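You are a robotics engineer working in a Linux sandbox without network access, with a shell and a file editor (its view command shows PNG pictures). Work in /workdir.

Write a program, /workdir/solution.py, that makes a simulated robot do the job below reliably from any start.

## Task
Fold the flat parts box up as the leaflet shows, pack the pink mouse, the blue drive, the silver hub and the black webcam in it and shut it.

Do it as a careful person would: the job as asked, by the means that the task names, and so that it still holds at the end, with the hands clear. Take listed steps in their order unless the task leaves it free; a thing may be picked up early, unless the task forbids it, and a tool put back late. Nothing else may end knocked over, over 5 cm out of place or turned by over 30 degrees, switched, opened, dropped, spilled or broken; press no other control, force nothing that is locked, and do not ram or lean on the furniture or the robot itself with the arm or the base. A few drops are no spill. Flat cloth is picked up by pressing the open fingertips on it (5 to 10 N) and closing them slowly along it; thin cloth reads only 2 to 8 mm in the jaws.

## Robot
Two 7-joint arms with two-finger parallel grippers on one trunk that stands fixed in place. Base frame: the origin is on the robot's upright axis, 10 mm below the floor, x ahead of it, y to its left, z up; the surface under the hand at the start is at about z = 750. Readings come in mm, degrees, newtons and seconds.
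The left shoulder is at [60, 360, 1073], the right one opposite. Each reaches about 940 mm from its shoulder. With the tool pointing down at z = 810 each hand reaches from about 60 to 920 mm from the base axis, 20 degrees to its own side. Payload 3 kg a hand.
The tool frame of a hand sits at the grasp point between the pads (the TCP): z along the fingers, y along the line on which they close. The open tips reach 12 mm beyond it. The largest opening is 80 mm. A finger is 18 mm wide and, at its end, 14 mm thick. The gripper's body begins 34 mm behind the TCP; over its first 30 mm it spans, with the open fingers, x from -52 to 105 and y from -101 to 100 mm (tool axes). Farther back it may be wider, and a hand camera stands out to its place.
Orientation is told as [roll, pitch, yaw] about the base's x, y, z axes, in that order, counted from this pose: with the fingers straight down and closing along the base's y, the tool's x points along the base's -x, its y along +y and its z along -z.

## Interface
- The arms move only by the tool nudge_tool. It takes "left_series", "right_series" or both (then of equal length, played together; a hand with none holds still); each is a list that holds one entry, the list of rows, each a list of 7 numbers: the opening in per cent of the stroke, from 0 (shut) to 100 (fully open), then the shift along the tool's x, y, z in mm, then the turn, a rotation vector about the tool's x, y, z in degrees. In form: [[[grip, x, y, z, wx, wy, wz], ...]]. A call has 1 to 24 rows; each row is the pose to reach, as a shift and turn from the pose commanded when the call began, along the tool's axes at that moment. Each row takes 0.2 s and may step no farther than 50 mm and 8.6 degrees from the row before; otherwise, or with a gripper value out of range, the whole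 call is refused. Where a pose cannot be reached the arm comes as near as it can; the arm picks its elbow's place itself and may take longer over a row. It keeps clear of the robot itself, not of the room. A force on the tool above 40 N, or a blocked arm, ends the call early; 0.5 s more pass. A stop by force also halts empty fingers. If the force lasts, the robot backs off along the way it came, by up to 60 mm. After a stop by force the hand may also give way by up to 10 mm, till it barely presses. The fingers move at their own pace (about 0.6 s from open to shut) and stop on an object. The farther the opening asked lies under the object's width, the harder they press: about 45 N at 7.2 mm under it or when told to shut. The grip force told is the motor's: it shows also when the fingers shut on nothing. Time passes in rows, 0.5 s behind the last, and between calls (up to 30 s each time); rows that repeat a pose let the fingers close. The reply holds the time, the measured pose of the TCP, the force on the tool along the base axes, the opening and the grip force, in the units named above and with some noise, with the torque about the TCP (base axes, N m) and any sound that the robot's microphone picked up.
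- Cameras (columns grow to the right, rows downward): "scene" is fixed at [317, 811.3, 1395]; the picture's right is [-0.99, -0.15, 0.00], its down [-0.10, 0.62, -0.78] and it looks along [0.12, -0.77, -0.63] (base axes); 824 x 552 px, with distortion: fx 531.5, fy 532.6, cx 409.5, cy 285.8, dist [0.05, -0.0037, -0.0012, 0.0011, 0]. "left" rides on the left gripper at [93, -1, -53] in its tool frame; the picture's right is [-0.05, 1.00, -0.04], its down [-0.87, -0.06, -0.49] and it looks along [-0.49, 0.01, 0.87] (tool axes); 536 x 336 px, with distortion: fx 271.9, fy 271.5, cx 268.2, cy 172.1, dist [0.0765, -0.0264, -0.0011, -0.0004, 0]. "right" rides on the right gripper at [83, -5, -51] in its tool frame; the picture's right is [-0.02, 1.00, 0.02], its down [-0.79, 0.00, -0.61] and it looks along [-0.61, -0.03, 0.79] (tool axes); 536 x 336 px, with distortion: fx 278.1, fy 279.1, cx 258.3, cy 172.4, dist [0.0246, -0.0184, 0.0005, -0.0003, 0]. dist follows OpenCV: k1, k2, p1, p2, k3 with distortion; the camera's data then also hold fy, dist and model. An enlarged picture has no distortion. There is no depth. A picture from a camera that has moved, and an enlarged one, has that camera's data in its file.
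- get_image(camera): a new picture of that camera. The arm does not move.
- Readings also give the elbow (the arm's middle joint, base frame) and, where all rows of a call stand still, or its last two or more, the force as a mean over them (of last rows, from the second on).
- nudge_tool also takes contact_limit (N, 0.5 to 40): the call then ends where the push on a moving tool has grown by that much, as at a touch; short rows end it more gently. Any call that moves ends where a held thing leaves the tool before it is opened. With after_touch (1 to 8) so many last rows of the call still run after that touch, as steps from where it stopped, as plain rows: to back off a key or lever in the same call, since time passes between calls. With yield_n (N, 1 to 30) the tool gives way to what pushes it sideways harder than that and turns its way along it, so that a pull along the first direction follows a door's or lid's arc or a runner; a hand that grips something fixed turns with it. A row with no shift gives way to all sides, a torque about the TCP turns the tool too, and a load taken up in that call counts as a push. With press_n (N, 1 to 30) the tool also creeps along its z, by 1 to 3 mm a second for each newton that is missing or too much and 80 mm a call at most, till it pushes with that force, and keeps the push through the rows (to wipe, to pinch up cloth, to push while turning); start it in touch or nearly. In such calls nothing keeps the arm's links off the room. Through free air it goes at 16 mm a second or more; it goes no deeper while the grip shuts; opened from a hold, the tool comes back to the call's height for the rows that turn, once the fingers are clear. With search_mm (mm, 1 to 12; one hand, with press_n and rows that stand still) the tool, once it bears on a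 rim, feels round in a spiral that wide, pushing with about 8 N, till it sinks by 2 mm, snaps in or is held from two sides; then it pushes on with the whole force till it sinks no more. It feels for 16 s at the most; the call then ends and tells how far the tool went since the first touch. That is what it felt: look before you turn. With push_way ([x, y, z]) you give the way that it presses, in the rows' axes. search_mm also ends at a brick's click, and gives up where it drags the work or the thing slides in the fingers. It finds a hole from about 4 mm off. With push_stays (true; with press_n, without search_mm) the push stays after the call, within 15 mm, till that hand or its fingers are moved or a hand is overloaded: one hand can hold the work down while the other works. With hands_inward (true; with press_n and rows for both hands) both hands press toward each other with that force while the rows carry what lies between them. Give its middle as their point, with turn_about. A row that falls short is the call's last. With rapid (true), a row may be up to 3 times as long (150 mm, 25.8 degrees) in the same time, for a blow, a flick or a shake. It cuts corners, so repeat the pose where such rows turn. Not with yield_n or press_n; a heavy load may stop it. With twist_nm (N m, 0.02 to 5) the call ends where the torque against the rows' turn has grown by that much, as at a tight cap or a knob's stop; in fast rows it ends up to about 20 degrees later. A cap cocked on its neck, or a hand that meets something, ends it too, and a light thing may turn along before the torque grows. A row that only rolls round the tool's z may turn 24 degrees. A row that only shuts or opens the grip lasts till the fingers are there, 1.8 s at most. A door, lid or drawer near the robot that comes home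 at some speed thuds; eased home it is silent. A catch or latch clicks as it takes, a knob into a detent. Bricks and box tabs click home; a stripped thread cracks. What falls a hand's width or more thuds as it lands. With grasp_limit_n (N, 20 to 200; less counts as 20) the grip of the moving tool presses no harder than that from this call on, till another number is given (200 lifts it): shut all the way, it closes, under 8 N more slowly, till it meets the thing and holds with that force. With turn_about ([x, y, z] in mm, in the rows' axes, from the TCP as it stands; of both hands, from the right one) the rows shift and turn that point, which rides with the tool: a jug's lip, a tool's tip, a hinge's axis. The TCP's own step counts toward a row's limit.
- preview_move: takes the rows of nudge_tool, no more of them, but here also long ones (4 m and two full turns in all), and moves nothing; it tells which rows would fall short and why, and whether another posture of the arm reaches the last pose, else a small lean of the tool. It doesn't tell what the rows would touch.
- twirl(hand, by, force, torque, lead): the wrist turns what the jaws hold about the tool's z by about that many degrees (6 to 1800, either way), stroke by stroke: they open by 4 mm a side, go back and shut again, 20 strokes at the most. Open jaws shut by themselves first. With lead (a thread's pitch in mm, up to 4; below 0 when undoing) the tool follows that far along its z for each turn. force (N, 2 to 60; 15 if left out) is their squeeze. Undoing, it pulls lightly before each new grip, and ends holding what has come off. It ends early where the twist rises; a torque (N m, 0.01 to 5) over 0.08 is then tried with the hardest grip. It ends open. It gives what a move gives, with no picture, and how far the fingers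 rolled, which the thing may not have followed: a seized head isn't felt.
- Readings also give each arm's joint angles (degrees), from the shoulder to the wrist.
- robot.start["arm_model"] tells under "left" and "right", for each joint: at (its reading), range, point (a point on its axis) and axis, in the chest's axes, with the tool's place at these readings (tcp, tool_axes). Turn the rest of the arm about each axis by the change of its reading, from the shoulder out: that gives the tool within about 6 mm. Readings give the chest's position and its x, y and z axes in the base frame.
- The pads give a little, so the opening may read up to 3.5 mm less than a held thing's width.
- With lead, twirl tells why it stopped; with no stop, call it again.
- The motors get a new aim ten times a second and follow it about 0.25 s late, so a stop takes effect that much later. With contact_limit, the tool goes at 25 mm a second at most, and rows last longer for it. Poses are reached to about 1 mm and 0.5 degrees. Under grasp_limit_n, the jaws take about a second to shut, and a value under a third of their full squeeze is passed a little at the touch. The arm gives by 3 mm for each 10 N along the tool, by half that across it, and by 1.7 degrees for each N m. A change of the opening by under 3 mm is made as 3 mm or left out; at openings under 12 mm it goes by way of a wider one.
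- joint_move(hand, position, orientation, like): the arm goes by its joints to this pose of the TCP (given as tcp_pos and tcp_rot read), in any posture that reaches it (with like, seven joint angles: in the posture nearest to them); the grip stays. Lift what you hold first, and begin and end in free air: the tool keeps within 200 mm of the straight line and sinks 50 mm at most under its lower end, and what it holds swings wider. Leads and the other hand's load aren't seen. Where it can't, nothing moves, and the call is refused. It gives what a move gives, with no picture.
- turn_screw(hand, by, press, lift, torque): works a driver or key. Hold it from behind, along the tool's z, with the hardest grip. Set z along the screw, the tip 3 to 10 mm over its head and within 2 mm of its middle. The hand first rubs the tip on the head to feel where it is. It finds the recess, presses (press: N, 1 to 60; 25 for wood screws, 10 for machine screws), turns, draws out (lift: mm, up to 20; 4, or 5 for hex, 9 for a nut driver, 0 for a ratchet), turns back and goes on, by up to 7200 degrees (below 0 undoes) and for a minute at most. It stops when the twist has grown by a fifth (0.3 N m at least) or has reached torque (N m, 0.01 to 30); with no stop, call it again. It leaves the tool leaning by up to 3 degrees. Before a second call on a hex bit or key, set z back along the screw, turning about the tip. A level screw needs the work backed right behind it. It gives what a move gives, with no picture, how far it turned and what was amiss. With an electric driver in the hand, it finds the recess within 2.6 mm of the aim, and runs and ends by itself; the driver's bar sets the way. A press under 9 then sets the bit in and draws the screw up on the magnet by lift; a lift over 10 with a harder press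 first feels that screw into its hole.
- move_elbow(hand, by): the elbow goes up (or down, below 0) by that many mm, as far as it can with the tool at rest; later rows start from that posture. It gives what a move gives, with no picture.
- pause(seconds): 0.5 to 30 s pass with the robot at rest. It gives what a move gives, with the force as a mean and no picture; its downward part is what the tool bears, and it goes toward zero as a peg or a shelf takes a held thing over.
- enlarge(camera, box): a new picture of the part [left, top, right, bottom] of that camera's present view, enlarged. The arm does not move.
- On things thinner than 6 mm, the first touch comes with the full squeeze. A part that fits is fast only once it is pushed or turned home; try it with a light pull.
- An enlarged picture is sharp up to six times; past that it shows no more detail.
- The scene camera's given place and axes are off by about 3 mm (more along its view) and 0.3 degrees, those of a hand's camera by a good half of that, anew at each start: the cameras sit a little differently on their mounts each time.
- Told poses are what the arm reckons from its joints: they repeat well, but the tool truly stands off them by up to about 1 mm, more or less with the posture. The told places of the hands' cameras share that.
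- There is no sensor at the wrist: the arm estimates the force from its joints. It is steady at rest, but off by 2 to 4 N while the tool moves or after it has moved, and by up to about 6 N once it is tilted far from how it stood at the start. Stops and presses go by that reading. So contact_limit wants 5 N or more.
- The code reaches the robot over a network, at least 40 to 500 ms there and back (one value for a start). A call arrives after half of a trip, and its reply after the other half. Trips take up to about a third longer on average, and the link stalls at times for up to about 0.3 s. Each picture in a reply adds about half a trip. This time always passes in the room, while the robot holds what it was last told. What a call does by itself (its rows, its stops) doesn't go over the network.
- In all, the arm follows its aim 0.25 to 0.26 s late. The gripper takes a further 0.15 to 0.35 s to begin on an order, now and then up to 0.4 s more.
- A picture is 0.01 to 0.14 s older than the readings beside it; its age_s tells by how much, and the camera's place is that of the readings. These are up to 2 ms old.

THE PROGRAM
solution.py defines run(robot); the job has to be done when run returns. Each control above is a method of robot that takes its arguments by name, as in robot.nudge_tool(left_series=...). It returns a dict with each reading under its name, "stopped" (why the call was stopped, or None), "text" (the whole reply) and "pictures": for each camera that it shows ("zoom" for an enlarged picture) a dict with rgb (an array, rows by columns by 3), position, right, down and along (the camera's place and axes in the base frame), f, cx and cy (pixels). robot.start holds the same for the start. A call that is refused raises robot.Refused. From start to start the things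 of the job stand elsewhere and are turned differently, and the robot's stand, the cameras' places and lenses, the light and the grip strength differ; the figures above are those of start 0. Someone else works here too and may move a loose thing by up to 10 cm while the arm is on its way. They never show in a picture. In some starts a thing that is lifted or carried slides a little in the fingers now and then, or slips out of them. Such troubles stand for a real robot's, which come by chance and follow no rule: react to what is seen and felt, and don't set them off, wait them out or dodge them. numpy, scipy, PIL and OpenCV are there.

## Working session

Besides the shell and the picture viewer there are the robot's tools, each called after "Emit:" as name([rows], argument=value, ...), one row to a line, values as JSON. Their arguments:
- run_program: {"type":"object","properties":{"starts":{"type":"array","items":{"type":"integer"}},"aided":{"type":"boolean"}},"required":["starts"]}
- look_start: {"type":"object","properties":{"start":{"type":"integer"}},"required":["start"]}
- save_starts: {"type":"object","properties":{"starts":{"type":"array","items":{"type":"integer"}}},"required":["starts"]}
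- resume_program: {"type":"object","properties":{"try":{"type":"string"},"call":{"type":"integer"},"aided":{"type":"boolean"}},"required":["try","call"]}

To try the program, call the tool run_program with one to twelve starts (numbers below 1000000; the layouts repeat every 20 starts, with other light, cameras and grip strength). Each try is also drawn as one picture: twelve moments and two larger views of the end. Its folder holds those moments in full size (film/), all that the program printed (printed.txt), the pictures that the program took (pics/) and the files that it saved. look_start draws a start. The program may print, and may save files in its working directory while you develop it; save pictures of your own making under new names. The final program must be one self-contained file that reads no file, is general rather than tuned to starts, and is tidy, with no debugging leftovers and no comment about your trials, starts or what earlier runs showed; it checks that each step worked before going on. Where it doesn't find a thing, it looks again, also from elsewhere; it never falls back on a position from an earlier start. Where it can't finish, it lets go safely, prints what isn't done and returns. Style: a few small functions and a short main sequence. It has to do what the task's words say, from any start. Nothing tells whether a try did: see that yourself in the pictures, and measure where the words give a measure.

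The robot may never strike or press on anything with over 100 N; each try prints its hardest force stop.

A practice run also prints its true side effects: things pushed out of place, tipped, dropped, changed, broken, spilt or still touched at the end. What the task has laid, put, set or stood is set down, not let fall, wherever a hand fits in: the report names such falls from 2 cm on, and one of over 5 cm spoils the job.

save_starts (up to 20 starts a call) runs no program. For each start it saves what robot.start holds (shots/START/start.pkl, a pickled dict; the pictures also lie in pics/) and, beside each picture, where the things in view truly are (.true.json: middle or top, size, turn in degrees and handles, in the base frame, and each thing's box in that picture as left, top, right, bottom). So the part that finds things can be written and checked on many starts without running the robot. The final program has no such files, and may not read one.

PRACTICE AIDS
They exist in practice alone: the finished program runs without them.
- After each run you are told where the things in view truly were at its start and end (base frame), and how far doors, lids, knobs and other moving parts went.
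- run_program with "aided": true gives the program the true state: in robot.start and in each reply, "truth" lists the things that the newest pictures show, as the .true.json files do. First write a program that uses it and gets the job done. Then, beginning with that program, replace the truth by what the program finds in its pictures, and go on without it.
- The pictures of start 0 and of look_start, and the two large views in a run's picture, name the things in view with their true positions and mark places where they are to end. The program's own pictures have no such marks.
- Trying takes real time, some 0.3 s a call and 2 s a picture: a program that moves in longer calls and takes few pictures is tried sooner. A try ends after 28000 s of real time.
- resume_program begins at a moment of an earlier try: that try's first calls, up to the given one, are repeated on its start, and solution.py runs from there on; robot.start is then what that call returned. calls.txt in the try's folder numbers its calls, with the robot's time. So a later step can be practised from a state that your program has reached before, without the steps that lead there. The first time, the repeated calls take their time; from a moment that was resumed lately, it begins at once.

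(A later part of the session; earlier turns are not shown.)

Emit:
run_program(starts=[26,32,35,37,20,22], aided=true)

```text
start 26: the program ran to its end; ended at 1420 s after 814 calls; force stops 0; side effects: none; picture: runs/101_start26/film.png
truly, at the start (base frame, mm): flat parts box middle [587.0, 218.0, 747.0], turned -11.0 degrees; pink mouse middle [399.0, -247.0, 760.0], turned 4.0 degrees; flat parts box inside top [587.0, 219.0, 749.0], turned -11.0 degrees; blue drive middle [555.0, -117.0, 754.0], turned -115.0 degrees; silver hub middle [470.0, -36.0, 755.0], turned -119.0 degrees; black webcam middle [652.0, -151.0, 759.0], turned -47.0 degrees; flat parts box left side middle [465.0, 242.0, 747.0], turned to 0.0 degrees (shut 90.0, open 0.0); flat parts box left back ear middle [486.0, 344.0, 747.0], turned to 0.0 degrees (shut 90.0, open 0.0); flat parts box back wall middle [608.0, 320.0, 747.0], turned to -0.0 degrees (shut 90.0, open 0.0); flat parts box left front ear middle [444.0, 138.0, 747.0], turned to -0.0 degrees (shut 90.0, open 0.0); flat parts box front wall middle [567.0, 115.0, 747.0], turned to -0.0 degrees (shut 90.0, open 0.0); flat parts box wall top middle [561.0, 90.0, 747.0], turned to -0.0 degrees (shut 90.0, open 0.0); flat parts box inner wall middle [556.0, 65.0, 747.0], turned to 0.0 degrees (shut 90.0, open 0.0); flat parts box right side middle [709.0, 193.0, 747.0], turned to 0.0 degrees (shut 90.0, open 0.0); flat parts box left lid wing middle [516.0, 442.0, 747.0], turned to 0.0 degrees (shut 90.0, open 0.0); flat parts box lid middle [627.0, 417.0, 747.0], turned to 0.0 degrees (shut 90.0, open 0.0)
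truly, at the end (base frame, mm): flat parts box middle [521.0, 136.0, 747.0], turned -12.0 degrees; pink mouse middle [469.0, 128.0, 763.0], turned 32.0 degrees; flat parts box inside top [521.0, 137.0, 749.0], turned -12.0 degrees; blue drive middle [511.0, 189.0, 757.0], turned 168.0 degrees; silver hub middle [582.0, 147.0, 758.0], turned -75.0 degrees; black webcam middle [538.0, 108.0, 762.0], turned -57.0 degrees; flat parts box left side middle [422.0, 157.0, 770.0], turned to 90.3 degrees (shut 90.0, open 0.0); flat parts box left back ear middle [464.0, 230.0, 770.0], turned to 86.0 degrees (shut 90.0, open 0.0); flat parts box left lid wing middle [469.0, 345.0, 805.0], turned to 93.6 degrees (shut 90.0, open 0.0); flat parts box wall top middle [504.0, 59.0, 793.0], turned to 88.6 degrees (shut 90.0, open 0.0); flat parts box inner wall middle [505.0, 63.0, 770.0], turned to 90.5 degrees (shut 90.0, open 0.0); flat parts box front wall middle [503.0, 56.0, 770.0], turned to 89.4 degrees (shut 90.0, open 0.0); flat parts box back wall middle [543.0, 236.0, 755.0], turned to 19.9 degrees (shut 90.0, open 0.0); flat parts box lid middle [563.0, 327.0, 788.0], turned to -0.7 degrees (shut 90.0, open 0.0); flat parts box lid flap middle [579.0, 400.0, 831.0], turned to 64.7 degrees (shut 90.0, open 0.0); flat parts box right back ear middle [612.0, 196.0, 770.0], turned to 88.7 degrees (shut 90.0, open 0.0)
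truly, parts that move: flat parts box left side turns from 90 (shut) to 0 (open) degrees: 0 at the start, 0 to 159.3 on the way, 90.3 at the end; flat parts box left back ear turns from 90 (shut) to 0 (open) degrees: 0 at the start, -68.7 to 139 on the way, 86 at the end; flat parts box back wall turns from 90 (shut) to 0 (open) degrees: -0 at the start, -1.7 to 77.4 on the way, 19.9 at the end; flat parts box left front ear turns from 90 (shut) to 0 (open) degrees: -0 at the start, -65.1 to 171.5 on the way, 89.6 at the end; flat parts box front wall turns from 90 (shut) to 0 (open) degrees: -0 at the start, -0.6 to 90.7 on the way, 89.4 at the end; flat parts box wall top turns from 90 (shut) to 0 (open) degrees: -0 at the start, -0 to 98.3 on the way, 88.6 at the end; flat parts box inner wall turns from 90 (shut) to 0 (open) degrees: 0 at the start, 0 to 107.5 on the way, 90.5 at the end; flat parts box right side turns from 90 (shut) to 0 (open) degrees: 0 at the start, 0 to 163 on the way, 89.9 at the end
@0 survey  
@27 draw_off_lea  
@27 crease_panel rs rs=73 e1:0,0:1,1:13,1:30,0:73 
@135 place_box t e0 
@147 lift_left_si ls=46 e2,1 
@174 flatten_side ls lbe=-34 lfe=-32 ls=92 e2ls-6,0 
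@204 flatten_side rs rbe=-39 rfe=-39 rs=94 e1,0rbe+15 
@235 fold_ear lfe lfe=90 ls=80 rs=90 e1,1lfe+8 
@261 fold_ear rfe rfe=87 e2,0 
@286 fold_ear lbe lbe=87 ls=90 e1,1 
@312 fold_ear rbe rbe=90 rs=86 e2lfe+9,1 
@339 raise_front_ fw=21 rs=90 e5lfe+10,1 
@356 roll_front_w fw=90 iw=99 rfe=90 wt=80 e0 
@397 press_front_ iw=89 wt=90 e1 
@408 place_box l e0 
@422 raise_back_w bw=27 e1,3 
@439 lay_lid_down bw=2 e2 
@458 crease_panel rw bw=11 rw=92 e2:1,1:17,3:32,2:92 
@542 crease_panel lw lw=94 e2:0,1:17,2:42,2:94 
@624 crease_panel f f=65 e1:1,2:0,2:15,3:34,3:65 
@721 raise_back_w bw=20 e0,1 
@738 pack pm epm(1,-1,-89),1,pm(1,-0,88) 
@756 pack bd ebd(-1,-1,-1),2,pm(1,-0,-89),bd(2,2,0) 
@774 pack sh esh>10(-1,0,-1),2,pm(1,-0,-88),bd(-0,2,0),sh(-1,-0,0) 
@792 pack bw ebw(1,2,1),1,pm(1,-0,-88),bd(2,2,0),sh(-1,-0,0),bw!>121(-72,-96,48) FAIL the black webcam is not in its place
@814 end

start 32: the program ran to its end; ended at 229 s after 154 calls; force stops 3, the hardest at 41 N; side effects: sp box right side is still touched; picture: runs/101_start32/film.png
truly, at the start (base frame, mm): flat parts box middle [391.0, 219.0, 740.0], turned 3.0 degrees; pink mouse middle [449.0, -101.0, 755.0], turned -125.0 degrees; flat parts box inside top [391.0, 221.0, 741.0], turned 3.0 degrees; blue drive middle [458.0, -7.0, 747.0], turned -22.0 degrees; silver hub middle [618.0, -48.0, 747.0], turned -4.0 degrees; black webcam middle [589.0, 109.0, 752.0], turned 20.0 degrees; flat parts box right back ear middle [510.0, 328.0, 740.0], turned to 0.0 degrees (shut 90.0, open 0.0); flat parts box right lid wing middle [495.0, 430.0, 740.0], turned to 0.0 degrees (shut 90.0, open 0.0); box leaflet middle [767.0, 303.0, 871.0], turned -76.0 degrees; flat parts box right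 side middle [515.0, 225.0, 740.0], turned to 0.0 degrees (shut 90.0, open 0.0); flat parts box back wall middle [386.0, 323.0, 740.0], turned to -0.0 degrees (shut 90.0, open 0.0); flat parts box lid middle [381.0, 422.0, 740.0], turned to 0.0 degrees (shut 90.0, open 0.0); flat parts box lid flap middle [377.0, 516.0, 740.0], turned to 0.0 degrees (shut 90.0, open 0.0); flat parts box right front ear middle [520.0, 118.0, 740.0], turned to -0.0 degrees (shut 90.0, open 0.0); flat parts box left lid wing middle [267.0, 420.0, 740.0], turned to 0.0 degrees (shut 90.0, open 0.0); flat parts box left back ear middle [262.0, 317.0, 740.0], turned to 0.0 degrees (shut 90.0, open 0.0)
truly, at the end (base frame, mm): flat parts box middle [351.0, 223.0, 740.0], turned 0.0 degrees; pink mouse middle [449.0, -101.0, 755.0], turned -125.0 degrees; flat parts box inside top [351.0, 225.0, 742.0], turned 0.0 degrees; blue drive middle [458.0, -7.0, 747.0], turned -22.0 degrees; silver hub middle [618.0, -48.0, 747.0], turned -4.0 degrees; black webcam middle [589.0, 109.0, 752.0], turned 20.0 degrees; flat parts box right side middle [453.0, 224.0, 763.0], turned to 89.6 degrees (shut 90.0, open 0.0); flat parts box right back ear middle [452.0, 328.0, 762.0], turned to -0.1 degrees (shut 90.0, open 0.0); flat parts box back wall middle [350.0, 328.0, 740.0], turned to -0.0 degrees (shut 90.0, open 0.0); flat parts box right front ear middle [454.0, 117.0, 763.0], turned to -0.2 degrees (shut 90.0, open 0.0); flat parts box front wall middle [352.0, 119.0, 740.0], turned to 0.0 degrees (shut 90.0, open 0.0); flat parts box lid middle [350.0, 427.0, 740.0], turned to 0.0 degrees (shut 90.0, open 0.0); flat parts box wall top middle [352.0, 93.0, 740.0], turned to 0.0 degrees (shut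 90.0, open 0.0); flat parts box inner wall middle [352.0, 68.0, 740.0], turned to 0.0 degrees (shut 90.0, open 0.0); flat parts box left side middle [227.0, 222.0, 740.0], turned to 0.8 degrees (shut 90.0, open 0.0); flat parts box left back ear middle [226.0, 326.0, 741.0], turned to 0.9 degrees (shut 90.0, open 0.0)
truly, parts that move: flat parts box right back ear turns from 90 (shut) to 0 (open) degrees: 0 at the start, -0.1 to 0 on the way, -0.1 at the end; flat parts box right lid wing turns from 90 (shut) to 0 (open) degrees: 0 at the start, 0 to 0 on the way, 0 at the end; flat parts box right side turns from 90 (shut) to 0 (open) degrees: 0 at the start, 0 to 129.7 on the way, 89.6 at the end; flat parts box back wall turns from 90 (shut) to 0 (open) degrees: -0 at the start, -0 to -0 on the way, -0 at the end; flat parts box lid turns from 90 (shut) to 0 (open) degrees: 0 at the start, 0 to 0 on the way, 0 at the end; flat parts box lid flap turns from 90 (shut) to 0 (open) degrees: 0 at the start, 0 to 0 on the way, -0 at the end; flat parts box right front ear turns from 90 (shut) to 0 (open) degrees: -0 at the start, -0.2 to -0 on the way, -0.2 at the end; flat parts box left lid wing turns from 90 (shut) to 0 (open) degrees: 0 at the start, 0 to 0 on the way, 0 at the end
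@0 survey  
@27 draw_off_lea  
@27 crease_panel rs rs=70 e2:0,0:0,2:14,1:31,0:31,0:70 #40 roll_edge 40 N  R #105 roll_edge 40 N  R 
@145 place_box t rs=90 e2 #154 take_hold 41 N  FAIL the left arm stopped in row 7 (left hand): the force on the tool passe
@154 end

start 35: the program ran to its end; ended at 671 s after 331 calls; force stops 0; side effects: none; picture: runs/101_start35/film.png
truly, at the start (base frame, mm): flat parts box middle [583.0, 200.0, 748.0], turned 56.0 degrees; pink mouse middle [664.0, -153.0, 760.0], turned 27.0 degrees; flat parts box inside top [581.0, 201.0, 749.0], turned 56.0 degrees; blue drive middle [748.0, -90.0, 755.0], turned -114.0 degrees; silver hub middle [642.0, -46.0, 756.0], turned 67.0 degrees; black webcam middle [508.0, -176.0, 759.0], turned 42.0 degrees; flat parts box back wall middle [497.0, 259.0, 748.0], turned to -0.0 degrees (shut 90.0, open 0.0); flat parts box left back ear middle [427.0, 156.0, 748.0], turned to 0.0 degrees (shut 90.0, open 0.0); flat parts box left side middle [513.0, 97.0, 748.0], turned to 0.0 degrees (shut 90.0, open 0.0); flat parts box lid middle [415.0, 315.0, 748.0], turned to -0.0 degrees (shut 90.0, open 0.0); flat parts box right back ear middle [567.0, 361.0, 748.0], turned to 0.0 degrees (shut 90.0, open 0.0); flat parts box right side middle [653.0, 302.0, 748.0], turned to -0.0 degrees (shut 90.0, open 0.0); flat parts box left lid wing middle [348.0, 222.0, 748.0], turned to 0.0 degrees (shut 90.0, open 0.0); flat parts box front wall middle [669.0, 141.0, 748.0], turned to -0.0 degrees (shut 90.0, open 0.0); flat parts box wall top middle [690.0, 126.0, 748.0], turned to -0.0 degrees (shut 90.0, open 0.0); flat parts box left front ear middle [601.0, 37.0, 748.0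], turned to 0.0 degrees (shut 90.0, open 0.0)
truly, at the end (base frame, mm): flat parts box middle [550.0, 207.0, 748.0], turned -3.0 degrees; pink mouse middle [664.0, -153.0, 760.0], turned 27.0 degrees; flat parts box inside top [550.0, 208.0, 749.0], turned -3.0 degrees; blue drive middle [748.0, -90.0, 755.0], turned -114.0 degrees; silver hub middle [646.0, -49.0, 756.0], turned 67.0 degrees; black webcam middle [508.0, -176.0, 759.0], turned 42.0 degrees; flat parts box front wall middle [544.0, 103.0, 748.0], turned to 0.5 degrees (shut 90.0, open 0.0); flat parts box wall top middle [542.0, 77.0, 748.0], turned to 1.2 degrees (shut 90.0, open 0.0); flat parts box left front ear middle [471.0, 129.0, 771.0], turned to 83.4 degrees (shut 90.0, open 0.0); flat parts box right front ear middle [618.0, 122.0, 770.0], turned to 85.9 degrees (shut 90.0, open 0.0); flat parts box inner wall middle [541.0, 51.0, 749.0], turned to 1.3 degrees (shut 90.0, open 0.0); flat parts box right side middle [651.0, 201.0, 770.0], turned to 89.8 degrees (shut 90.0, open 0.0); flat parts box left side middle [448.0, 212.0, 770.0], turned to 88.0 degrees (shut 90.0, open 0.0); flat parts box right back ear middle [630.0, 281.0, 770.0], turned to 88.8 degrees (shut 90.0, open 0.0); flat parts box left back ear middle [477.0, 291.0, 771.0], turned to 86.6 degrees (shut 90.0, open 0.0); flat parts box back wall middle [556.0, 311.0, 748.0], turned to -0.1 degrees (shut 90.0, open 0.0)
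truly, parts that move: flat parts box back wall turns from 90 (shut) to 0 (open) degrees: -0 at the start, -0.1 to 2.6 on the way, -0.1 at the end; flat parts box left back ear turns from 90 (shut) to 0 (open) degrees: 0 at the start, -44 to 143.9 on the way, 86.6 at the end; flat parts box left side turns from 90 (shut) to 0 (open) degrees: 0 at the start, 0 to 153.6 on the way, 88 at the end; flat parts box lid turns from 90 (shut) to 0 (open) degrees: -0 at the start, -0 to 9.9 on the way, 0 at the end; flat parts box right back ear turns from 90 (shut) to 0 (open) degrees: 0 at the start, -78.8 to 166.5 on the way, 88.8 at the end; flat parts box right side turns from 90 (shut) to 0 (open) degrees: -0 at the start, -0 to 163 on the way, 89.8 at the end; flat parts box left lid wing turns from 90 (shut) to 0 (open) degrees: 0 at the start, 0 to 0.1 on the way, 0.1 at the end; flat parts box front wall turns from 90 (shut) to 0 (open) degrees: -0 at the start, -1.4 to 1.1 on the way, 0.5 at the end
@0 survey  
@27 draw_off_lea  
@27 crease_panel rs rs=74 e2:0,1:14,2:32,1:74 
@112 place_box t e1 
@124 lift_left_si ls=46 e1,0 
@151 flatten_side ls lbe=-22 lfe=-22 ls=88 e0,2 
@179 flatten_side rs rbe=-40 rfe=-40 rs=95 e4,2 
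@210 fold_ear lfe lfe=84 ls=76 rs=90 e1,2 
@236 fold_ear rfe rfe=87 e2,2 
@261 fold_ear lbe lbe=87 ls=88 e1,1ls-10 
@287 fold_ear rbe rbe=89 rs=86 e2,1 
@314 raise_front_ rs=90 e6rs+11,2lfe+13 FAIL the front wall springs back
@331 end

start 37: the program ran to its end; ended at 1203 s after 764 calls; force stops 0; side effects: none; picture: runs/101_start37/film.png
truly, at the start (base frame, mm): flat parts box middle [518.0, 16.0, 740.0], turned -23.0 degrees; pink mouse middle [631.0, -185.0, 754.0], turned 101.0 degrees; flat parts box inside top [519.0, 18.0, 742.0], turned -23.0 degrees; blue drive middle [373.0, -175.0, 747.0], turned -147.0 degrees; silver hub middle [588.0, -366.0, 747.0], turned -155.0 degrees; black webcam middle [405.0, -311.0, 752.0], turned -49.0 degrees; flat parts box left side middle [404.0, 64.0, 740.0], turned to 0.0 degrees (shut 90.0, open 0.0); flat parts box back wall middle [558.0, 113.0, 740.0], turned to -0.0 degrees (shut 90.0, open 0.0); flat parts box left back ear middle [444.0, 160.0, 740.0], turned to 0.0 degrees (shut 90.0, open 0.0); flat parts box front wall middle [478.0, -80.0, 740.0], turned to -0.0 degrees (shut 90.0, open 0.0); flat parts box left front ear middle [363.0, -34.0, 740.0], turned to -0.0 degrees (shut 90.0, open 0.0); flat parts box wall top middle [468.0, -104.0, 740.0], turned to -0.0 degrees (shut 90.0, open 0.0); flat parts box lid middle [597.0, 204.0, 740.0], turned to 0.0 degrees (shut 90.0, open 0.0); flat parts box right side middle [633.0, -32.0, 740.0], turned to 0.0 degrees (shut 90.0, open 0.0); flat parts box left lid wing middle [492.0, 251.0, 740.0], turned to 0.0 degrees (shut 90.0, open 0.0); flat parts box inner wall middle [458.0, -127.0, 740.0], turned to 0.0 degrees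 (shut 90.0, open 0.0)
truly, at the end (base frame, mm): flat parts box middle [520.0, 131.0, 740.0], turned -13.0 degrees; pink mouse middle [467.0, 126.0, 757.0], turned 32.0 degrees; flat parts box inside top [521.0, 133.0, 742.0], turned -13.0 degrees; blue drive middle [512.0, 184.0, 750.0], turned 167.0 degrees; silver hub middle [581.0, 142.0, 750.0], turned -76.0 degrees; black webcam middle [536.0, 105.0, 755.0], turned -59.0 degrees; flat parts box left side middle [422.0, 154.0, 763.0], turned to 90.5 degrees (shut 90.0, open 0.0); flat parts box left back ear middle [464.0, 226.0, 763.0], turned to 86.4 degrees (shut 90.0, open 0.0); flat parts box left lid wing middle [469.0, 343.0, 795.0], turned to 91.7 degrees (shut 90.0, open 0.0); flat parts box wall top middle [503.0, 55.0, 786.0], turned to 88.5 degrees (shut 90.0, open 0.0); flat parts box inner wall middle [504.0, 59.0, 764.0], turned to 90.6 degrees (shut 90.0, open 0.0); flat parts box front wall middle [503.0, 52.0, 763.0], turned to 89.4 degrees (shut 90.0, open 0.0); flat parts box back wall middle [543.0, 232.0, 748.0], turned to 18.4 degrees (shut 90.0, open 0.0); flat parts box lid middle [564.0, 324.0, 778.0], turned to -0.5 degrees (shut 90.0, open 0.0); flat parts box lid flap middle [580.0, 398.0, 819.0], turned to 61.1 degrees (shut 90.0, open 0.0); flat parts box right back ear middle [612.0, 192.0, 763.0], turned to 86.9 degrees (shut 90.0, open 0.0)
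truly, parts that move: flat parts box left side turns from 90 (shut) to 0 (open) degrees: 0 at the start, 0 to 159.9 on the way, 90.5 at the end; flat parts box back wall turns from 90 (shut) to 0 (open) degrees: -0 at the start, -1.5 to 81.3 on the way, 18.4 at the end; flat parts box left back ear turns from 90 (shut) to 0 (open) degrees: 0 at the start, -70.5 to 141 on the way, 86.4 at the end; flat parts box front wall turns from 90 (shut) to 0 (open) degrees: -0 at the start, -1 to 91 on the way, 89.4 at the end; flat parts box left front ear turns from 90 (shut) to 0 (open) degrees: -0 at the start, -66.6 to 167.8 on the way, 89.6 at the end; flat parts box wall top turns from 90 (shut) to 0 (open) degrees: -0 at the start, -0 to 98.2 on the way, 88.5 at the end; flat parts box lid turns from 90 (shut) to 0 (open) degrees: 0 at the start, -2.7 to 11.5 on the way, -0.5 at the end; flat parts box right side turns from 90 (shut) to 0 (open) degrees: 0 at the start, 0 to 163 on the way, 90.3 at the end
@0 survey  
@27 draw_off_lea  
@27 crease_panel rs rs=68 e2rs-6:0,1:14,2:31,2:68 
@109 place_box t e2 
@121 lift_left_si ls=46 e2,1 
@148 flatten_side ls lbe=-34 lfe=-33 ls=92 e3,1 
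@178 flatten_side rs rbe=-38 rfe=-38 rs=94 e1,1 
@209 fold_ear lfe lfe=88 ls=81 rs=90 e1,1 
@235 fold_ear rfe rfe=87 e3,2 
@260 fold_ear lbe lbe=87 ls=90 e1,1 
@286 fold_ear rbe rbe=88 rs=80 e2,2 
@313 raise_front_ fw=32 rs=90 e1,2 
@330 roll_front_w fw=90 iw=99 rfe=90 wt=80 e3 
@371 press_front_ iw=89 wt=90 e1 
@382 place_box l e3 
@396 raise_back_w bw=28 e2,1 
@413 lay_lid_down bw=2 e2 
@432 crease_panel rw bw=11 rw=85 e2:1,2:18,1:40,3rw+8:85 
@516 crease_panel lw lw=92 e2:1,2:17,1:38,3lw+9:92 
@598 crease_panel f f=61 e2:1,2lw+10:17,2:38,3lw+9:61 
@673 raise_back_w bw=19 e2,2 
@690 pack pm epm(-1,-1,-88),2,pm(-1,0,89) 
@708 pack bd ebd(1,0,0),2,pm(-1,0,89),bd(1,-2,2) 
@725 pack sh esh(-2,1,1),2,pm(-1,0,89),bd(1,-2,2),sh(-2,-1,-1) 
@742 pack bw ebw(1,3,2),2,pm(-1,0,89),bd(1,-2,2),sh(-2,-1,-1),bw!>117(-72,-92,46) FAIL the black webcam is not in its place
@764 end

start 20: the program ran to its end; ended at 1242 s after 809 calls; force stops 1, the hardest at 40 N; side effects: none; picture: runs/101_start20/film.png
truly, at the start (base frame, mm): flat parts box middle [424.0, 130.0, 751.0], turned -9.0 degrees; pink mouse middle [537.0, -290.0, 766.0], turned 94.0 degrees; flat parts box inside top [424.0, 132.0, 753.0], turned -9.0 degrees; blue drive middle [433.0, -289.0, 758.0], turned -172.0 degrees; silver hub middle [449.0, -140.0, 758.0], turned -151.0 degrees; black webcam middle [539.0, -172.0, 763.0], turned -101.0 degrees; box leaflet middle [754.0, 41.0, 882.0], turned -108.0 degrees; flat parts box right back ear middle [563.0, 213.0, 751.0], turned to 0.0 degrees (shut 90.0, open 0.0); flat parts box right side middle [547.0, 111.0, 751.0], turned to 0.0 degrees (shut 90.0, open 0.0); flat parts box right lid wing middle [569.0, 316.0, 751.0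], turned to 0.0 degrees (shut 90.0, open 0.0); flat parts box right front ear middle [530.0, 5.0, 751.0], turned to -0.0 degrees (shut 90.0, open 0.0); flat parts box back wall middle [440.0, 233.0, 751.0], turned to -0.0 degrees (shut 90.0, open 0.0); flat parts box lid middle [456.0, 331.0, 751.0], turned to 0.0 degrees (shut 90.0, open 0.0); flat parts box front wall middle [408.0, 27.0, 751.0], turned to -0.0 degrees (shut 90.0, open 0.0); flat parts box wall top middle [404.0, 2.0, 751.0], turned to -0.0 degrees (shut 90.0, open 0.0); flat parts box inner wall middle [400.0, -23.0, 751.0], turned to 0.0 degrees (shut 90.0, open 0.0)
truly, at the end (base frame, mm): flat parts box middle [463.0, 210.0, 751.0], turned -17.0 degrees; pink mouse middle [408.0, 207.0, 769.0], turned 30.0 degrees; flat parts box inside top [463.0, 212.0, 753.0], turned -17.0 degrees; flat parts box left back ear middle [413.0, 308.0, 774.0], turned to 86.0 degrees (shut 90.0, open 0.0); flat parts box back wall middle [492.0, 309.0, 759.0], turned to 19.5 degrees (shut 90.0, open 0.0); flat parts box left side middle [365.0, 239.0, 774.0], turned to 89.9 degrees (shut 90.0, open 0.0); flat parts box right back ear middle [558.0, 264.0, 774.0], turned to 88.6 degrees (shut 90.0, open 0.0); flat parts box wall top middle [440.0, 135.0, 796.0], turned to 88.3 degrees (shut 90.0, open 0.0); flat parts box inner wall middle [441.0, 138.0, 774.0], turned to 90.8 degrees (shut 90.0, open 0.0); flat parts box right side middle [560.0, 181.0, 774.0], turned to 90.2 degrees (shut 90.0, open 0.0); flat parts box front wall middle [439.0, 132.0, 774.0], turned to 89.4 degrees (shut 90.0, open 0.0); flat parts box lid middle [519.0, 398.0, 791.0], turned to -0.5 degrees (shut 90.0, open 0.0); flat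 parts box left lid wing middle [426.0, 423.0, 808.0], turned to 92.6 degrees (shut 90.0, open 0.0); flat parts box right lid wing middle [613.0, 367.0, 808.0], turned to 83.8 degrees (shut 90.0, open 0.0); flat parts box lid flap middle [541.0, 469.0, 834.0], turned to 64.0 degrees (shut 90.0, open 0.0); box leaflet middle [774.0, 114.0, 882.0], turned -106.0 degrees
truly, parts that move: flat parts box right back ear turns from 90 (shut) to 0 (open) degrees: 0 at the start, -78.8 to 172 on the way, 88.6 at the end; flat parts box right side turns from 90 (shut) to 0 (open) degrees: 0 at the start, 0 to 163 on the way, 90.2 at the end; flat parts box right lid wing turns from 90 (shut) to 0 (open) degrees: 0 at the start, 0 to 145.5 on the way, 83.8 at the end; flat parts box right front ear turns from 90 (shut) to 0 (open) degrees: -0 at the start, -78.7 to 140.5 on the way, 89.6 at the end; flat parts box back wall turns from 90 (shut) to 0 (open) degrees: -0 at the start, -1.6 to 79.8 on the way, 19.5 at the end; flat parts box lid turns from 90 (shut) to 0 (open) degrees: 0 at the start, -3.2 to 10.9 on the way, -0.5 at the end; flat parts box front wall turns from 90 (shut) to 0 (open) degrees: -0 at the start, -1.8 to 90.7 on the way, 89.4 at the end; flat parts box wall top turns from 90 (shut) to 0 (open) degrees: -0 at the start, -0 to 98.4 on the way, 88.3 at the end
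@0 survey  
@26 draw_off_lea  
@26 crease_panel rs rs=72 e1:0,2:0,1:14,1:30,0:38,0:72 #113 roll_edge 40 N  R 
@149 place_box t e1 
@161 lift_left_si ls=46 e2,1 
@189 flatten_side ls lbe=-33 lfe=-31 ls=92 e1,1 
@220 flatten_side rs rbe=-39 rfe=-38 rs=94 e1,2 
@250 fold_ear lfe lfe=88 ls=81 rs=90 e1,2 
@277 fold_ear rfe rfe=87 e2,1rs+15 
@303 fold_ear lbe lbe=87 ls=90 e1,1 
@329 fold_ear rbe rbe=90 e1,2 
@356 raise_front_ fw=28 rs=90 e4rs+9,2lfe+10 
@373 roll_front_w fw=90 iw=99 rfe=90 wt=80 e2 
@414 press_front_ iw=90 wt=90 e1 
@425 place_box l e1 
@439 raise_back_w bw=28 e1,1 
@456 lay_lid_down bw=2 e2 
@475 crease_panel rw bw=12 rw=84 e2:1,3:0,1:3,2:16,2:36,3:84 
@604 crease_panel lw lw=93 e2:1,3:17,2:36,3:93 
@687 crease_panel f f=64 e3:1,3:15,3:35,2:64 
@763 raise_back_w bw=20 e1,2 
@780 pack pm epm(-1,0,-89),1,pm(-0,0,-90) #792 set_down the force on the tool changed by as much 
@798 pack bd ebd(1,-1,-1) FAIL the blue drive is not in the fingers
@809 end

start 22: the program ran to its end; ended at 655 s after 331 calls; force stops 0; side effects: none; picture: runs/101_start22/film.png
truly, at the start (base frame, mm): flat parts box middle [616.0, 100.0, 738.0], turned 21.0 degrees; pink mouse middle [461.0, -157.0, 752.0], turned -139.0 degrees; flat parts box inside top [616.0, 102.0, 740.0], turned 21.0 degrees; blue drive middle [570.0, -201.0, 745.0], turned -138.0 degrees; silver hub middle [607.0, -281.0, 745.0], turned -22.0 degrees; black webcam middle [425.0, -291.0, 750.0], turned -49.0 degrees; flat parts box back wall middle [580.0, 198.0, 738.0], turned to -0.0 degrees (shut 90.0, open 0.0); flat parts box left back ear middle [464.0, 153.0, 738.0], turned to 0.0 degrees (shut 90.0, open 0.0); flat parts box left side middle [500.0, 56.0, 738.0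], turned to 0.0 degrees (shut 90.0, open 0.0); flat parts box lid middle [545.0, 290.0, 738.0], turned to -0.0 degrees (shut 90.0, open 0.0); flat parts box left lid wing middle [437.0, 253.0, 738.0], turned to 0.0 degrees (shut 90.0, open 0.0); flat parts box left front ear middle [538.0, -44.0, 738.0], turned to -0.0 degrees (shut 90.0, open 0.0); flat parts box right back ear middle [696.0, 241.0, 738.0], turned to 0.0 degrees (shut 90.0, open 0.0); flat parts box right side middle [733.0, 144.0, 738.0], turned to 0.0 degrees (shut 90.0, open 0.0); flat parts box front wall middle [653.0, 2.0, 738.0], turned to -0.0 degrees (shut 90.0, open 0.0); flat parts box right lid wing middle [651.0, 333.0, 738.0], turned to 0.0 degrees (shut 90.0, open 0.0)
truly, at the end (base frame, mm): flat parts box middle [568.0, 115.0, 739.0], turned -6.0 degrees; pink mouse middle [461.0, -160.0, 752.0], turned -136.0 degrees; flat parts box inside top [568.0, 117.0, 740.0], turned -6.0 degrees; blue drive middle [570.0, -201.0, 745.0], turned -138.0 degrees; silver hub middle [607.0, -281.0, 745.0], turned -22.0 degrees; black webcam middle [425.0, -291.0, 750.0], turned -49.0 degrees; flat parts box front wall middle [557.0, 12.0, 739.0], turned to 0.5 degrees (shut 90.0, open 0.0); flat parts box wall top middle [554.0, -14.0, 739.0], turned to 1.2 degrees (shut 90.0, open 0.0); flat parts box left front ear middle [487.0, 45.0, 761.0], turned to 88.9 degrees (shut 90.0, open 0.0); flat parts box right front ear middle [632.0, 28.0, 761.0], turned to 86.0 degrees (shut 90.0, open 0.0); flat parts box inner wall middle [551.0, -39.0, 740.0], turned to 1.3 degrees (shut 90.0, open 0.0); flat parts box left side middle [467.0, 126.0, 761.0], turned to 89.8 degrees (shut 90.0, open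 0.0); flat parts box right side middle [669.0, 105.0, 761.0], turned to 89.8 degrees (shut 90.0, open 0.0); flat parts box right back ear middle [652.0, 185.0, 761.0], turned to 90.2 degrees (shut 90.0, open 0.0); flat parts box left back ear middle [501.0, 203.0, 761.0], turned to 86.4 degrees (shut 90.0, open 0.0); flat parts box back wall middle [579.0, 219.0, 739.0], turned to -0.0 degrees (shut 90.0, open 0.0)
truly, parts that move: flat parts box back wall turns from 90 (shut) to 0 (open) degrees: -0 at the start, -0.4 to 4 on the way, -0 at the end; flat parts box left back ear turns from 90 (shut) to 0 (open) degrees: 0 at the start, -65 to 141.2 on the way, 86.4 at the end; flat parts box left side turns from 90 (shut) to 0 (open) degrees: 0 at the start, 0 to 158.2 on the way, 89.8 at the end; flat parts box lid turns from 90 (shut) to 0 (open) degrees: -0 at the start, -0.2 to 11 on the way, 0 at the end; flat parts box left lid wing turns from 90 (shut) to 0 (open) degrees: 0 at the start, 0 to 0 on the way, 0 at the end; flat parts box left front ear turns from 90 (shut) to 0 (open) degrees: -0 at the start, -61.2 to 170 on the way, 88.9 at the end; flat parts box right back ear turns from 90 (shut) to 0 (open) degrees: 0 at the start, -78.8 to 171.4 on the way, 90.2 at the end; flat parts box right side turns from 90 (shut) to 0 (open) degrees: 0 at the start, 0 to 162.9 on the way, 89.8 at the end
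@0 survey  
@25 draw_off_lea  
@25 crease_panel rs rs=72 e1:0,2:14,2:32,2:72 
@109 place_box t e3 
@121 lift_left_si ls=46 e1,2 
@148 flatten_side ls lbe=-31 lfe=-30 ls=92 e2,2 
@178 flatten_side rs rbe=-40 rfe=-40 rs=95 e1,2rbe+13 
@209 fold_ear lfe lfe=90 ls=81 rs=90 e1,2 
@236 fold_ear rfe rfe=87 e1,1 
@261 fold_ear lbe lbe=87 ls=90 e1,1 
@287 fold_ear rbe rbe=91 rs=86 e0,2 
@314 raise_front_ rs=90 e5,1lfe+9 FAIL the front wall springs back
@331 end
```

```bash
cd /workdir; echo 32; dev/lg 101 32 145 154; dev/lg 101 32 33 41;  dev/lg 101 32 98 106; echo 35; dev/lg 101 35 318 328; echo 22; dev/lg 101 22 318 328; echo 26; dev/lg 101 26 343 353; echo 37;  dev/lg 101 37 317 327; echo 20; dev/lg 101 20 785 809
```

```text
32
#145 LOOK True {'rs': 70} 
===== place_box t
#146 reach l 101,45,230 ln0 F-2,2,2 g78.9:0N 
   way 0 of 4
#148 views_ove l 101,45,110 ln0 F-2,-1,2 g44.9:0N 
#149 LOOK True {} box+2,+0,-0.3
#150 descend l 102,46,110 ln0 F-1,1,2 g68.0:0N box+2,+0,-0.3
#151 descend l 102,45,110 ln0 F-1,0,2 g68.0:0N box+2,+0,-0.3
#152 descend l 101,45,47 ln0 F-1,1,2 g68.0:0N box+2,+0,-0.3
#153 descend l 102,45,23 ln0 F-1,0,1 g68.0:0N box+2,+0,-0.3
#154 take_hold l 101,45,29 ln0 F-2,1,4 g2.3:37N rs=90
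#33 descend l 110,-30,110 ln2 F-0,3,2 g79.9:0N box+0,+2,+0.1
#34 descend l 110,-30,110 ln2 F-1,3,2 g79.9:0N box+0,+2,+0.1
#35 descend l 111,-30,33 ln2 F-0,1,1 g79.9:0N box+0,+2,+0.1
#36 descend l 110,-30,7 ln2 F-2,1,2 g79.9:0N box+0,+2,+0.1
#37 roll_edge l 107,-30,2 ln2 F1,2,2 g72.9:0N box-3,+2,-0.9
#38 roll_edge l 107,-30,2 ln2 F-7,6,25 g72.6:0N box-3,+2,-0.9
#39 roll_edge l 109,-31,1 ln2 F-4,3,25 g71.3:7N box-2,+1,-0.9
#40 roll_edge l 110,-31,2 ln2 F-1,-0,5 g66.3:0N box-3,+2,-0.9
   !! stopped in row 2 (left hand): 40 N 
RETRY pinch_panel: the left arm stopped in row 2 (left hand): the force on the tool passed its limit at 40 N (the readings are from after th
#41 rise l 110,-31,110 ln2 F-1,0,1 g66.3:0N box-4,+2,-0.9
#98 roll_edge l 105,-30,4 ln2 F-2,3,13 g79.9:0N box+1,+2,-0.6
#99 roll_edge l 104,-30,4 ln2 F-2,4,13 g77.2:0N box+1,+2,-0.6
#100 roll_edge l 104,-31,4 ln2 F-1,2,10 g74.2:0N box+1,+1,-0.6 rs=33
#101 roll_edge l 103,-31,4 ln2 F-0,2,12 g71.0:0N box+3,+1,-0.6
#102 roll_edge l 101,-31,4 ln2 F1,2,12 g68.0:0N box+3,+1,-0.6 rs=37
#103 roll_edge l 101,-31,4 ln2 F-1,2,24 g68.0:0N box+3,+1,-0.6
#104 roll_edge l 99,-31,7 ln7 F0,2,23 g63.0:0N box+3,+1,-0.6 rs=51
#105 roll_edge l 99,-32,8 ln8 F-1,2,4 g58.4:2N box+5,+1,-0.6 rs=58
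   !! stopped in row 2 (left hand): 40 N 
RETRY pinch_panel: the left arm stopped in row 2 (left hand): the force on the tool passed its limit at 40 N (the readings are from after th
#106 rise l 96,-31,109 ln9 F-1,-0,0 g58.7:0N box-7,+1,-1.6 rs=31
35
#318 LOOK True {} box-3,+3,+1.2
#319 descend l 102,10,111 ln25 F-3,-1,0 g38.1:0N box-3,+3,+1.2
#320 descend l 102,10,111 ln25 F-3,-1,-0 g38.1:0N box-3,+3,+1.2
#321 descend l 102,10,51 ln25 F-2,-2,-1 g38.1:0N box-3,+3,+1.2
#322 descend l 102,10,26 ln25 F-1,-1,1 g38.1:0N box-3,+3,+1.2
#323 take_hold l 102,10,26 ln25 F-1,-1,1 g2.9:20N box-1,+5,+0.2 rs=90
#324 tip_tray l 102,-20,75 ln9 F-0,-3,-1 g2.9:20N box+1,-39,+1.2 TILT11 bw=2 rs=85
#325 tip_tray l 102,10,27 ln25 F-2,-1,2 g2.9:20N box+0,+3,+0.2 TILT1 rs=90
#326 let_go l 102,10,26 ln25 F-2,-1,0 g31.9:0N box+0,+4,+0.2 bw=-0
#327 rise l 101,10,110 ln25 F-3,-1,-3 g31.9:0N box+0,+4,+0.2
#328 reach l 0,-101,230 ln0 F-0,-2,-2 g31.9:0N box+0,+4,+0.2
22
#318 LOOK True {} box-3,+2,+1.2
#319 descend l 101,10,110 ln25 F-0,-2,1 g34.9:0N box-3,+2,+1.2
#320 descend l 101,10,110 ln25 F-0,-2,1 g34.9:0N box-3,+2,+1.2
#321 descend l 101,9,51 ln25 F-0,-1,1 g34.9:0N box-3,+2,+1.2
#322 descend l 102,10,26 ln25 F-0,-1,2 g34.9:0N box-3,+2,+1.2
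#323 take_hold l 102,10,26 ln25 F-0,-1,2 g2.9:19N box+1,+3,+0.2 rs=90
#324 tip_tray l 102,-20,75 ln9 F-0,-0,0 g2.9:20N box+1,-43,+1.2 TILT13 bw=4 rs=86
#325 tip_tray l 102,10,27 ln25 F-2,-2,6 g2.9:21N box+1,+2,+0.2 TILT1 bw=1 rs=90
#326 let_go l 102,10,26 ln25 F-1,-1,1 g32.0:0N 
#327 rise l 101,10,110 ln25 F0,-2,-0 g32.0:0N 
#328 reach l -0,-101,230 ln0 F-0,-1,1 g32.0:0N 
26
#343 LOOK True {} box-4,+2,+0.2
#344 descend l 102,9,110 ln25 F-0,-1,0 g35.0:0N box-4,+2,+0.2
#345 descend l 102,10,110 ln25 F-0,-0,0 g35.0:0N box-4,+2,+0.2
#346 descend l 102,10,51 ln25 F-2,-0,0 g35.0:0N box-4,+2,+0.2
#347 descend l 102,10,26 ln25 F0,-0,-0 g35.0:0N box-4,+2,+0.2
#348 take_hold l 102,10,26 ln25 F-0,-0,-0 g2.8:24N box+0,+2,+0.2 rs=90
#349 tip_tray l 101,-20,75 ln9 F1,1,-0 g2.8:24N box+1,-23,-1.8 TILT16 fw=22 rs=82
#350 tip_tray l 102,10,28 ln25 F-1,-2,4 g2.8:24N TILT2 bw=2 rs=90
#351 let_go l 102,11,28 ln25 F-1,-1,-0 g31.8:0N box+1,+1,+0.2 bw=-0
#352 rise l 101,10,108 ln25 F-1,1,-1 g31.8:0N box+1,+1,+0.2
#353 reach l -0,-101,231 ln0 F1,1,-1 g31.8:0N box+1,+1,+0.2
37
#317 LOOK True {} 
#318 descend l 102,9,110 ln25 F-1,-0,1 g45.6:0N 
#319 descend l 102,10,110 ln25 F-1,1,2 g45.6:0N 
#320 descend l 101,10,51 ln25 F-1,1,2 g45.6:0N 
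#321 descend l 102,10,26 ln25 F-1,0,1 g45.6:0N 
#322 take_hold l 102,10,26 ln25 F-1,0,1 g2.7:38N rs=90
#323 tip_tray l 101,-19,75 ln9 F-0,-0,0 g2.7:38N box-0,-16,-0.2 TILT32 fw=33
#324 tip_tray l 102,10,28 ln25 F-2,-1,5 g2.7:38N box+0,-2,-0.2 TILT1
#325 let_go l 102,11,28 ln25 F-1,-0,1 g32.0:0N box+0,-2,-0.2
#326 rise l 101,10,108 ln25 F-1,1,0 g32.0:0N box+0,-2,-0.2
#327 reach l 0,-101,231 ln0 F-1,-0,-0 g32.0:0N box+0,-2,-0.2
20
```

View /workdir/runs/101_start20/film.png

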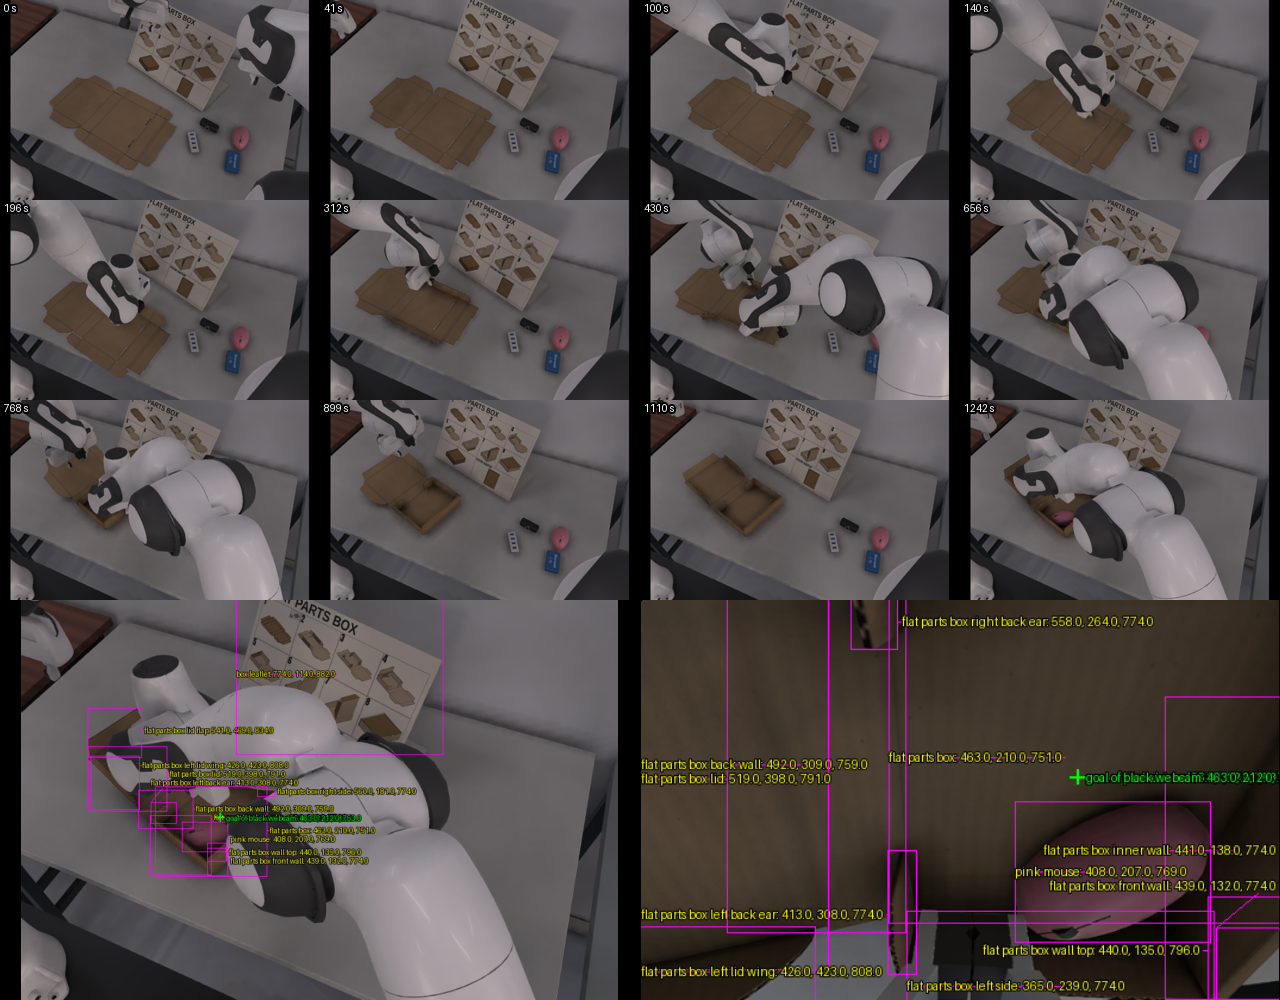

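```bash
cd /workdir && tail -28 runs/101_start20/log.txt | cut -c1-200; tail -8 runs/101_start20/calls.txt | cut -c1-400; grep -h "left the tool" -B1 runs/101_*/log.txt | grep -v '^--' | grep '^#' | awk '{print $2}' | sort | uniq -c; grep -h "take_hold" runs/101_start35/log.txt runs/101_start22/log.txt | cut -c1-80
```

```text
#784 views_ove r 211,-459,142 ln0 F0,-0,-0 g76.0:0N box+1,-2,-0.1
#786 descend r 215,-459,143 ln0 F0,0,-1 g76.0:0N box+1,-2,-0.1
#787 descend r 215,-459,143 ln0 F1,0,-1 g76.0:0N box+1,-2,-0.1
#788 descend r 215,-459,29 ln0 F1,1,-0 g76.0:0N box+1,-2,-0.1
#789 descend r 215,-459,4 ln0 F-0,-1,0 g76.0:0N box+1,-2,-0.1
#790 pack r 216,-459,4 ln0 F0,-1,0 g56.4:25N box+1,-2,-0.1
#791 pack r -50,-20,66 ln0 F2,0,-2 g56.4:24N box+1,-2,-0.1
#792 set_down r -50,-19,9 ln0 F3,-0,-1 g56.4:25N box+1,-2,-0.1
   !! stopped in row 16 (right hand): the force on the tool changed by as much as was asked
#793 set_down r -50,-20,9 ln0 F3,-1,-1 g62.4:0N box-0,-2,-0.1
#794 rise r -50,-20,142 ln0 F1,1,-2 g62.4:0N box-0,-2,-0.1
#795 reach r -0,0,230 ln0 F0,-1,-1 g62.4:0N box-0,-2,-0.1
   way 0 of 6
#797 views_ove r 1,-0,142 ln0 F1,0,-2 g80.0:0N box-0,-2,-0.1
#798 LOOK True {} 
===== pack bd
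#799 reach r 115,-485,230 ln0 F1,-0,-1 g80.0:0N 
   way 0 of 48
#801 views_ove r 115,-485,145 ln0 F0,1,-1 g67.2:0N 
#803 descend r 115,-485,145 ln0 F0,1,-1 g67.2:0N 
#804 descend r 115,-485,145 ln0 F1,1,-1 g67.2:0N 
#805 descend r 115,-485,28 ln0 F1,0,-0 g67.2:0N 
#806 descend r 115,-485,4 ln0 F2,-0,-0 g67.2:0N 
#807 pack r 115,-485,4 ln0 F2,-0,-0 g45.6:25N 
#808 pack r 89,-383,67 ln0 F1,-1,-2 g0.8:0N 
   !! stopped in row 8 (right hand): the held thing left the tool
#809 pack r -21,48,66 ln0 F1,-1,-2 g0.8:0N 
FAIL the blue drive is not in the fingers
802 1223.3 s get_image
803 1224.5 s nudge_tool
804 1225.5 s nudge_tool
805 1230.8 s nudge_tool
806 1232.3 s nudge_tool
807 1234.1 s nudge_tool
808 1236.8 s nudge_tool
809 1241.6 s nudge_tool
      2 bend_over
      1 pack
#121 take_hold l 102,45,26 ln0 F-2,-1,2 g2.9:14N rs=90
#133 take_hold l 101,55,27 ln10 F-1,-0,-1 g2.9:14N rs=90
#160 take_hold l 102,48,26 ln30 F-2,-2,1 g3.1:8N rs=90
#189 take_hold r -101,-48,26 ln30 F2,1,-2 g2.9:20N 
#219 take_hold l 101,48,26 ln30 F-2,0,1 g2.9:20N rs=90
#245 take_hold l 101,48,26 ln30 F-2,0,0 g2.9:20N 
#271 take_hold r -101,-48,26 ln30 F3,-1,-2 g2.9:20N ls=90
#297 take_hold r -101,-49,26 ln30 F2,-0,-2 g2.9:20N 
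#323 take_hold l 102,10,26 ln25 F-1,-1,1 g2.9:20N box-1,+5,+0.2 rs=90
#118 take_hold l 102,45,27 ln0 F-2,-1,3 g2.9:20N rs=90
#130 take_hold l 102,55,26 ln10 F-1,-2,2 g2.9:20N rs=90
#157 take_hold l 102,48,27 ln15 F-1,-1,-0 g2.9:7N box+1,+2,+0.0 rs=90
#188 take_hold r -102,-48,26 ln30 F-1,1,1 g2.9:20N box+0,+2,+0.2 ls=90
#218 take_hold l 102,48,26 ln30 F0,-2,2 g2.9:20N rs=90
#245 take_hold l 101,48,26 ln30 F-1,-3,2 g2.9:21N 
#271 take_hold r -102,-48,25 ln30 F1,1,1 g2.9:21N ls=90
#297 take_hold r -102,-48,26 ln30 F1,0,1 g2.9:20N 
#323 take_hold l 102,10,26 ln25 F-0,-1,2 g2.9:19N box+1,+3,+0.2 rs=90
```

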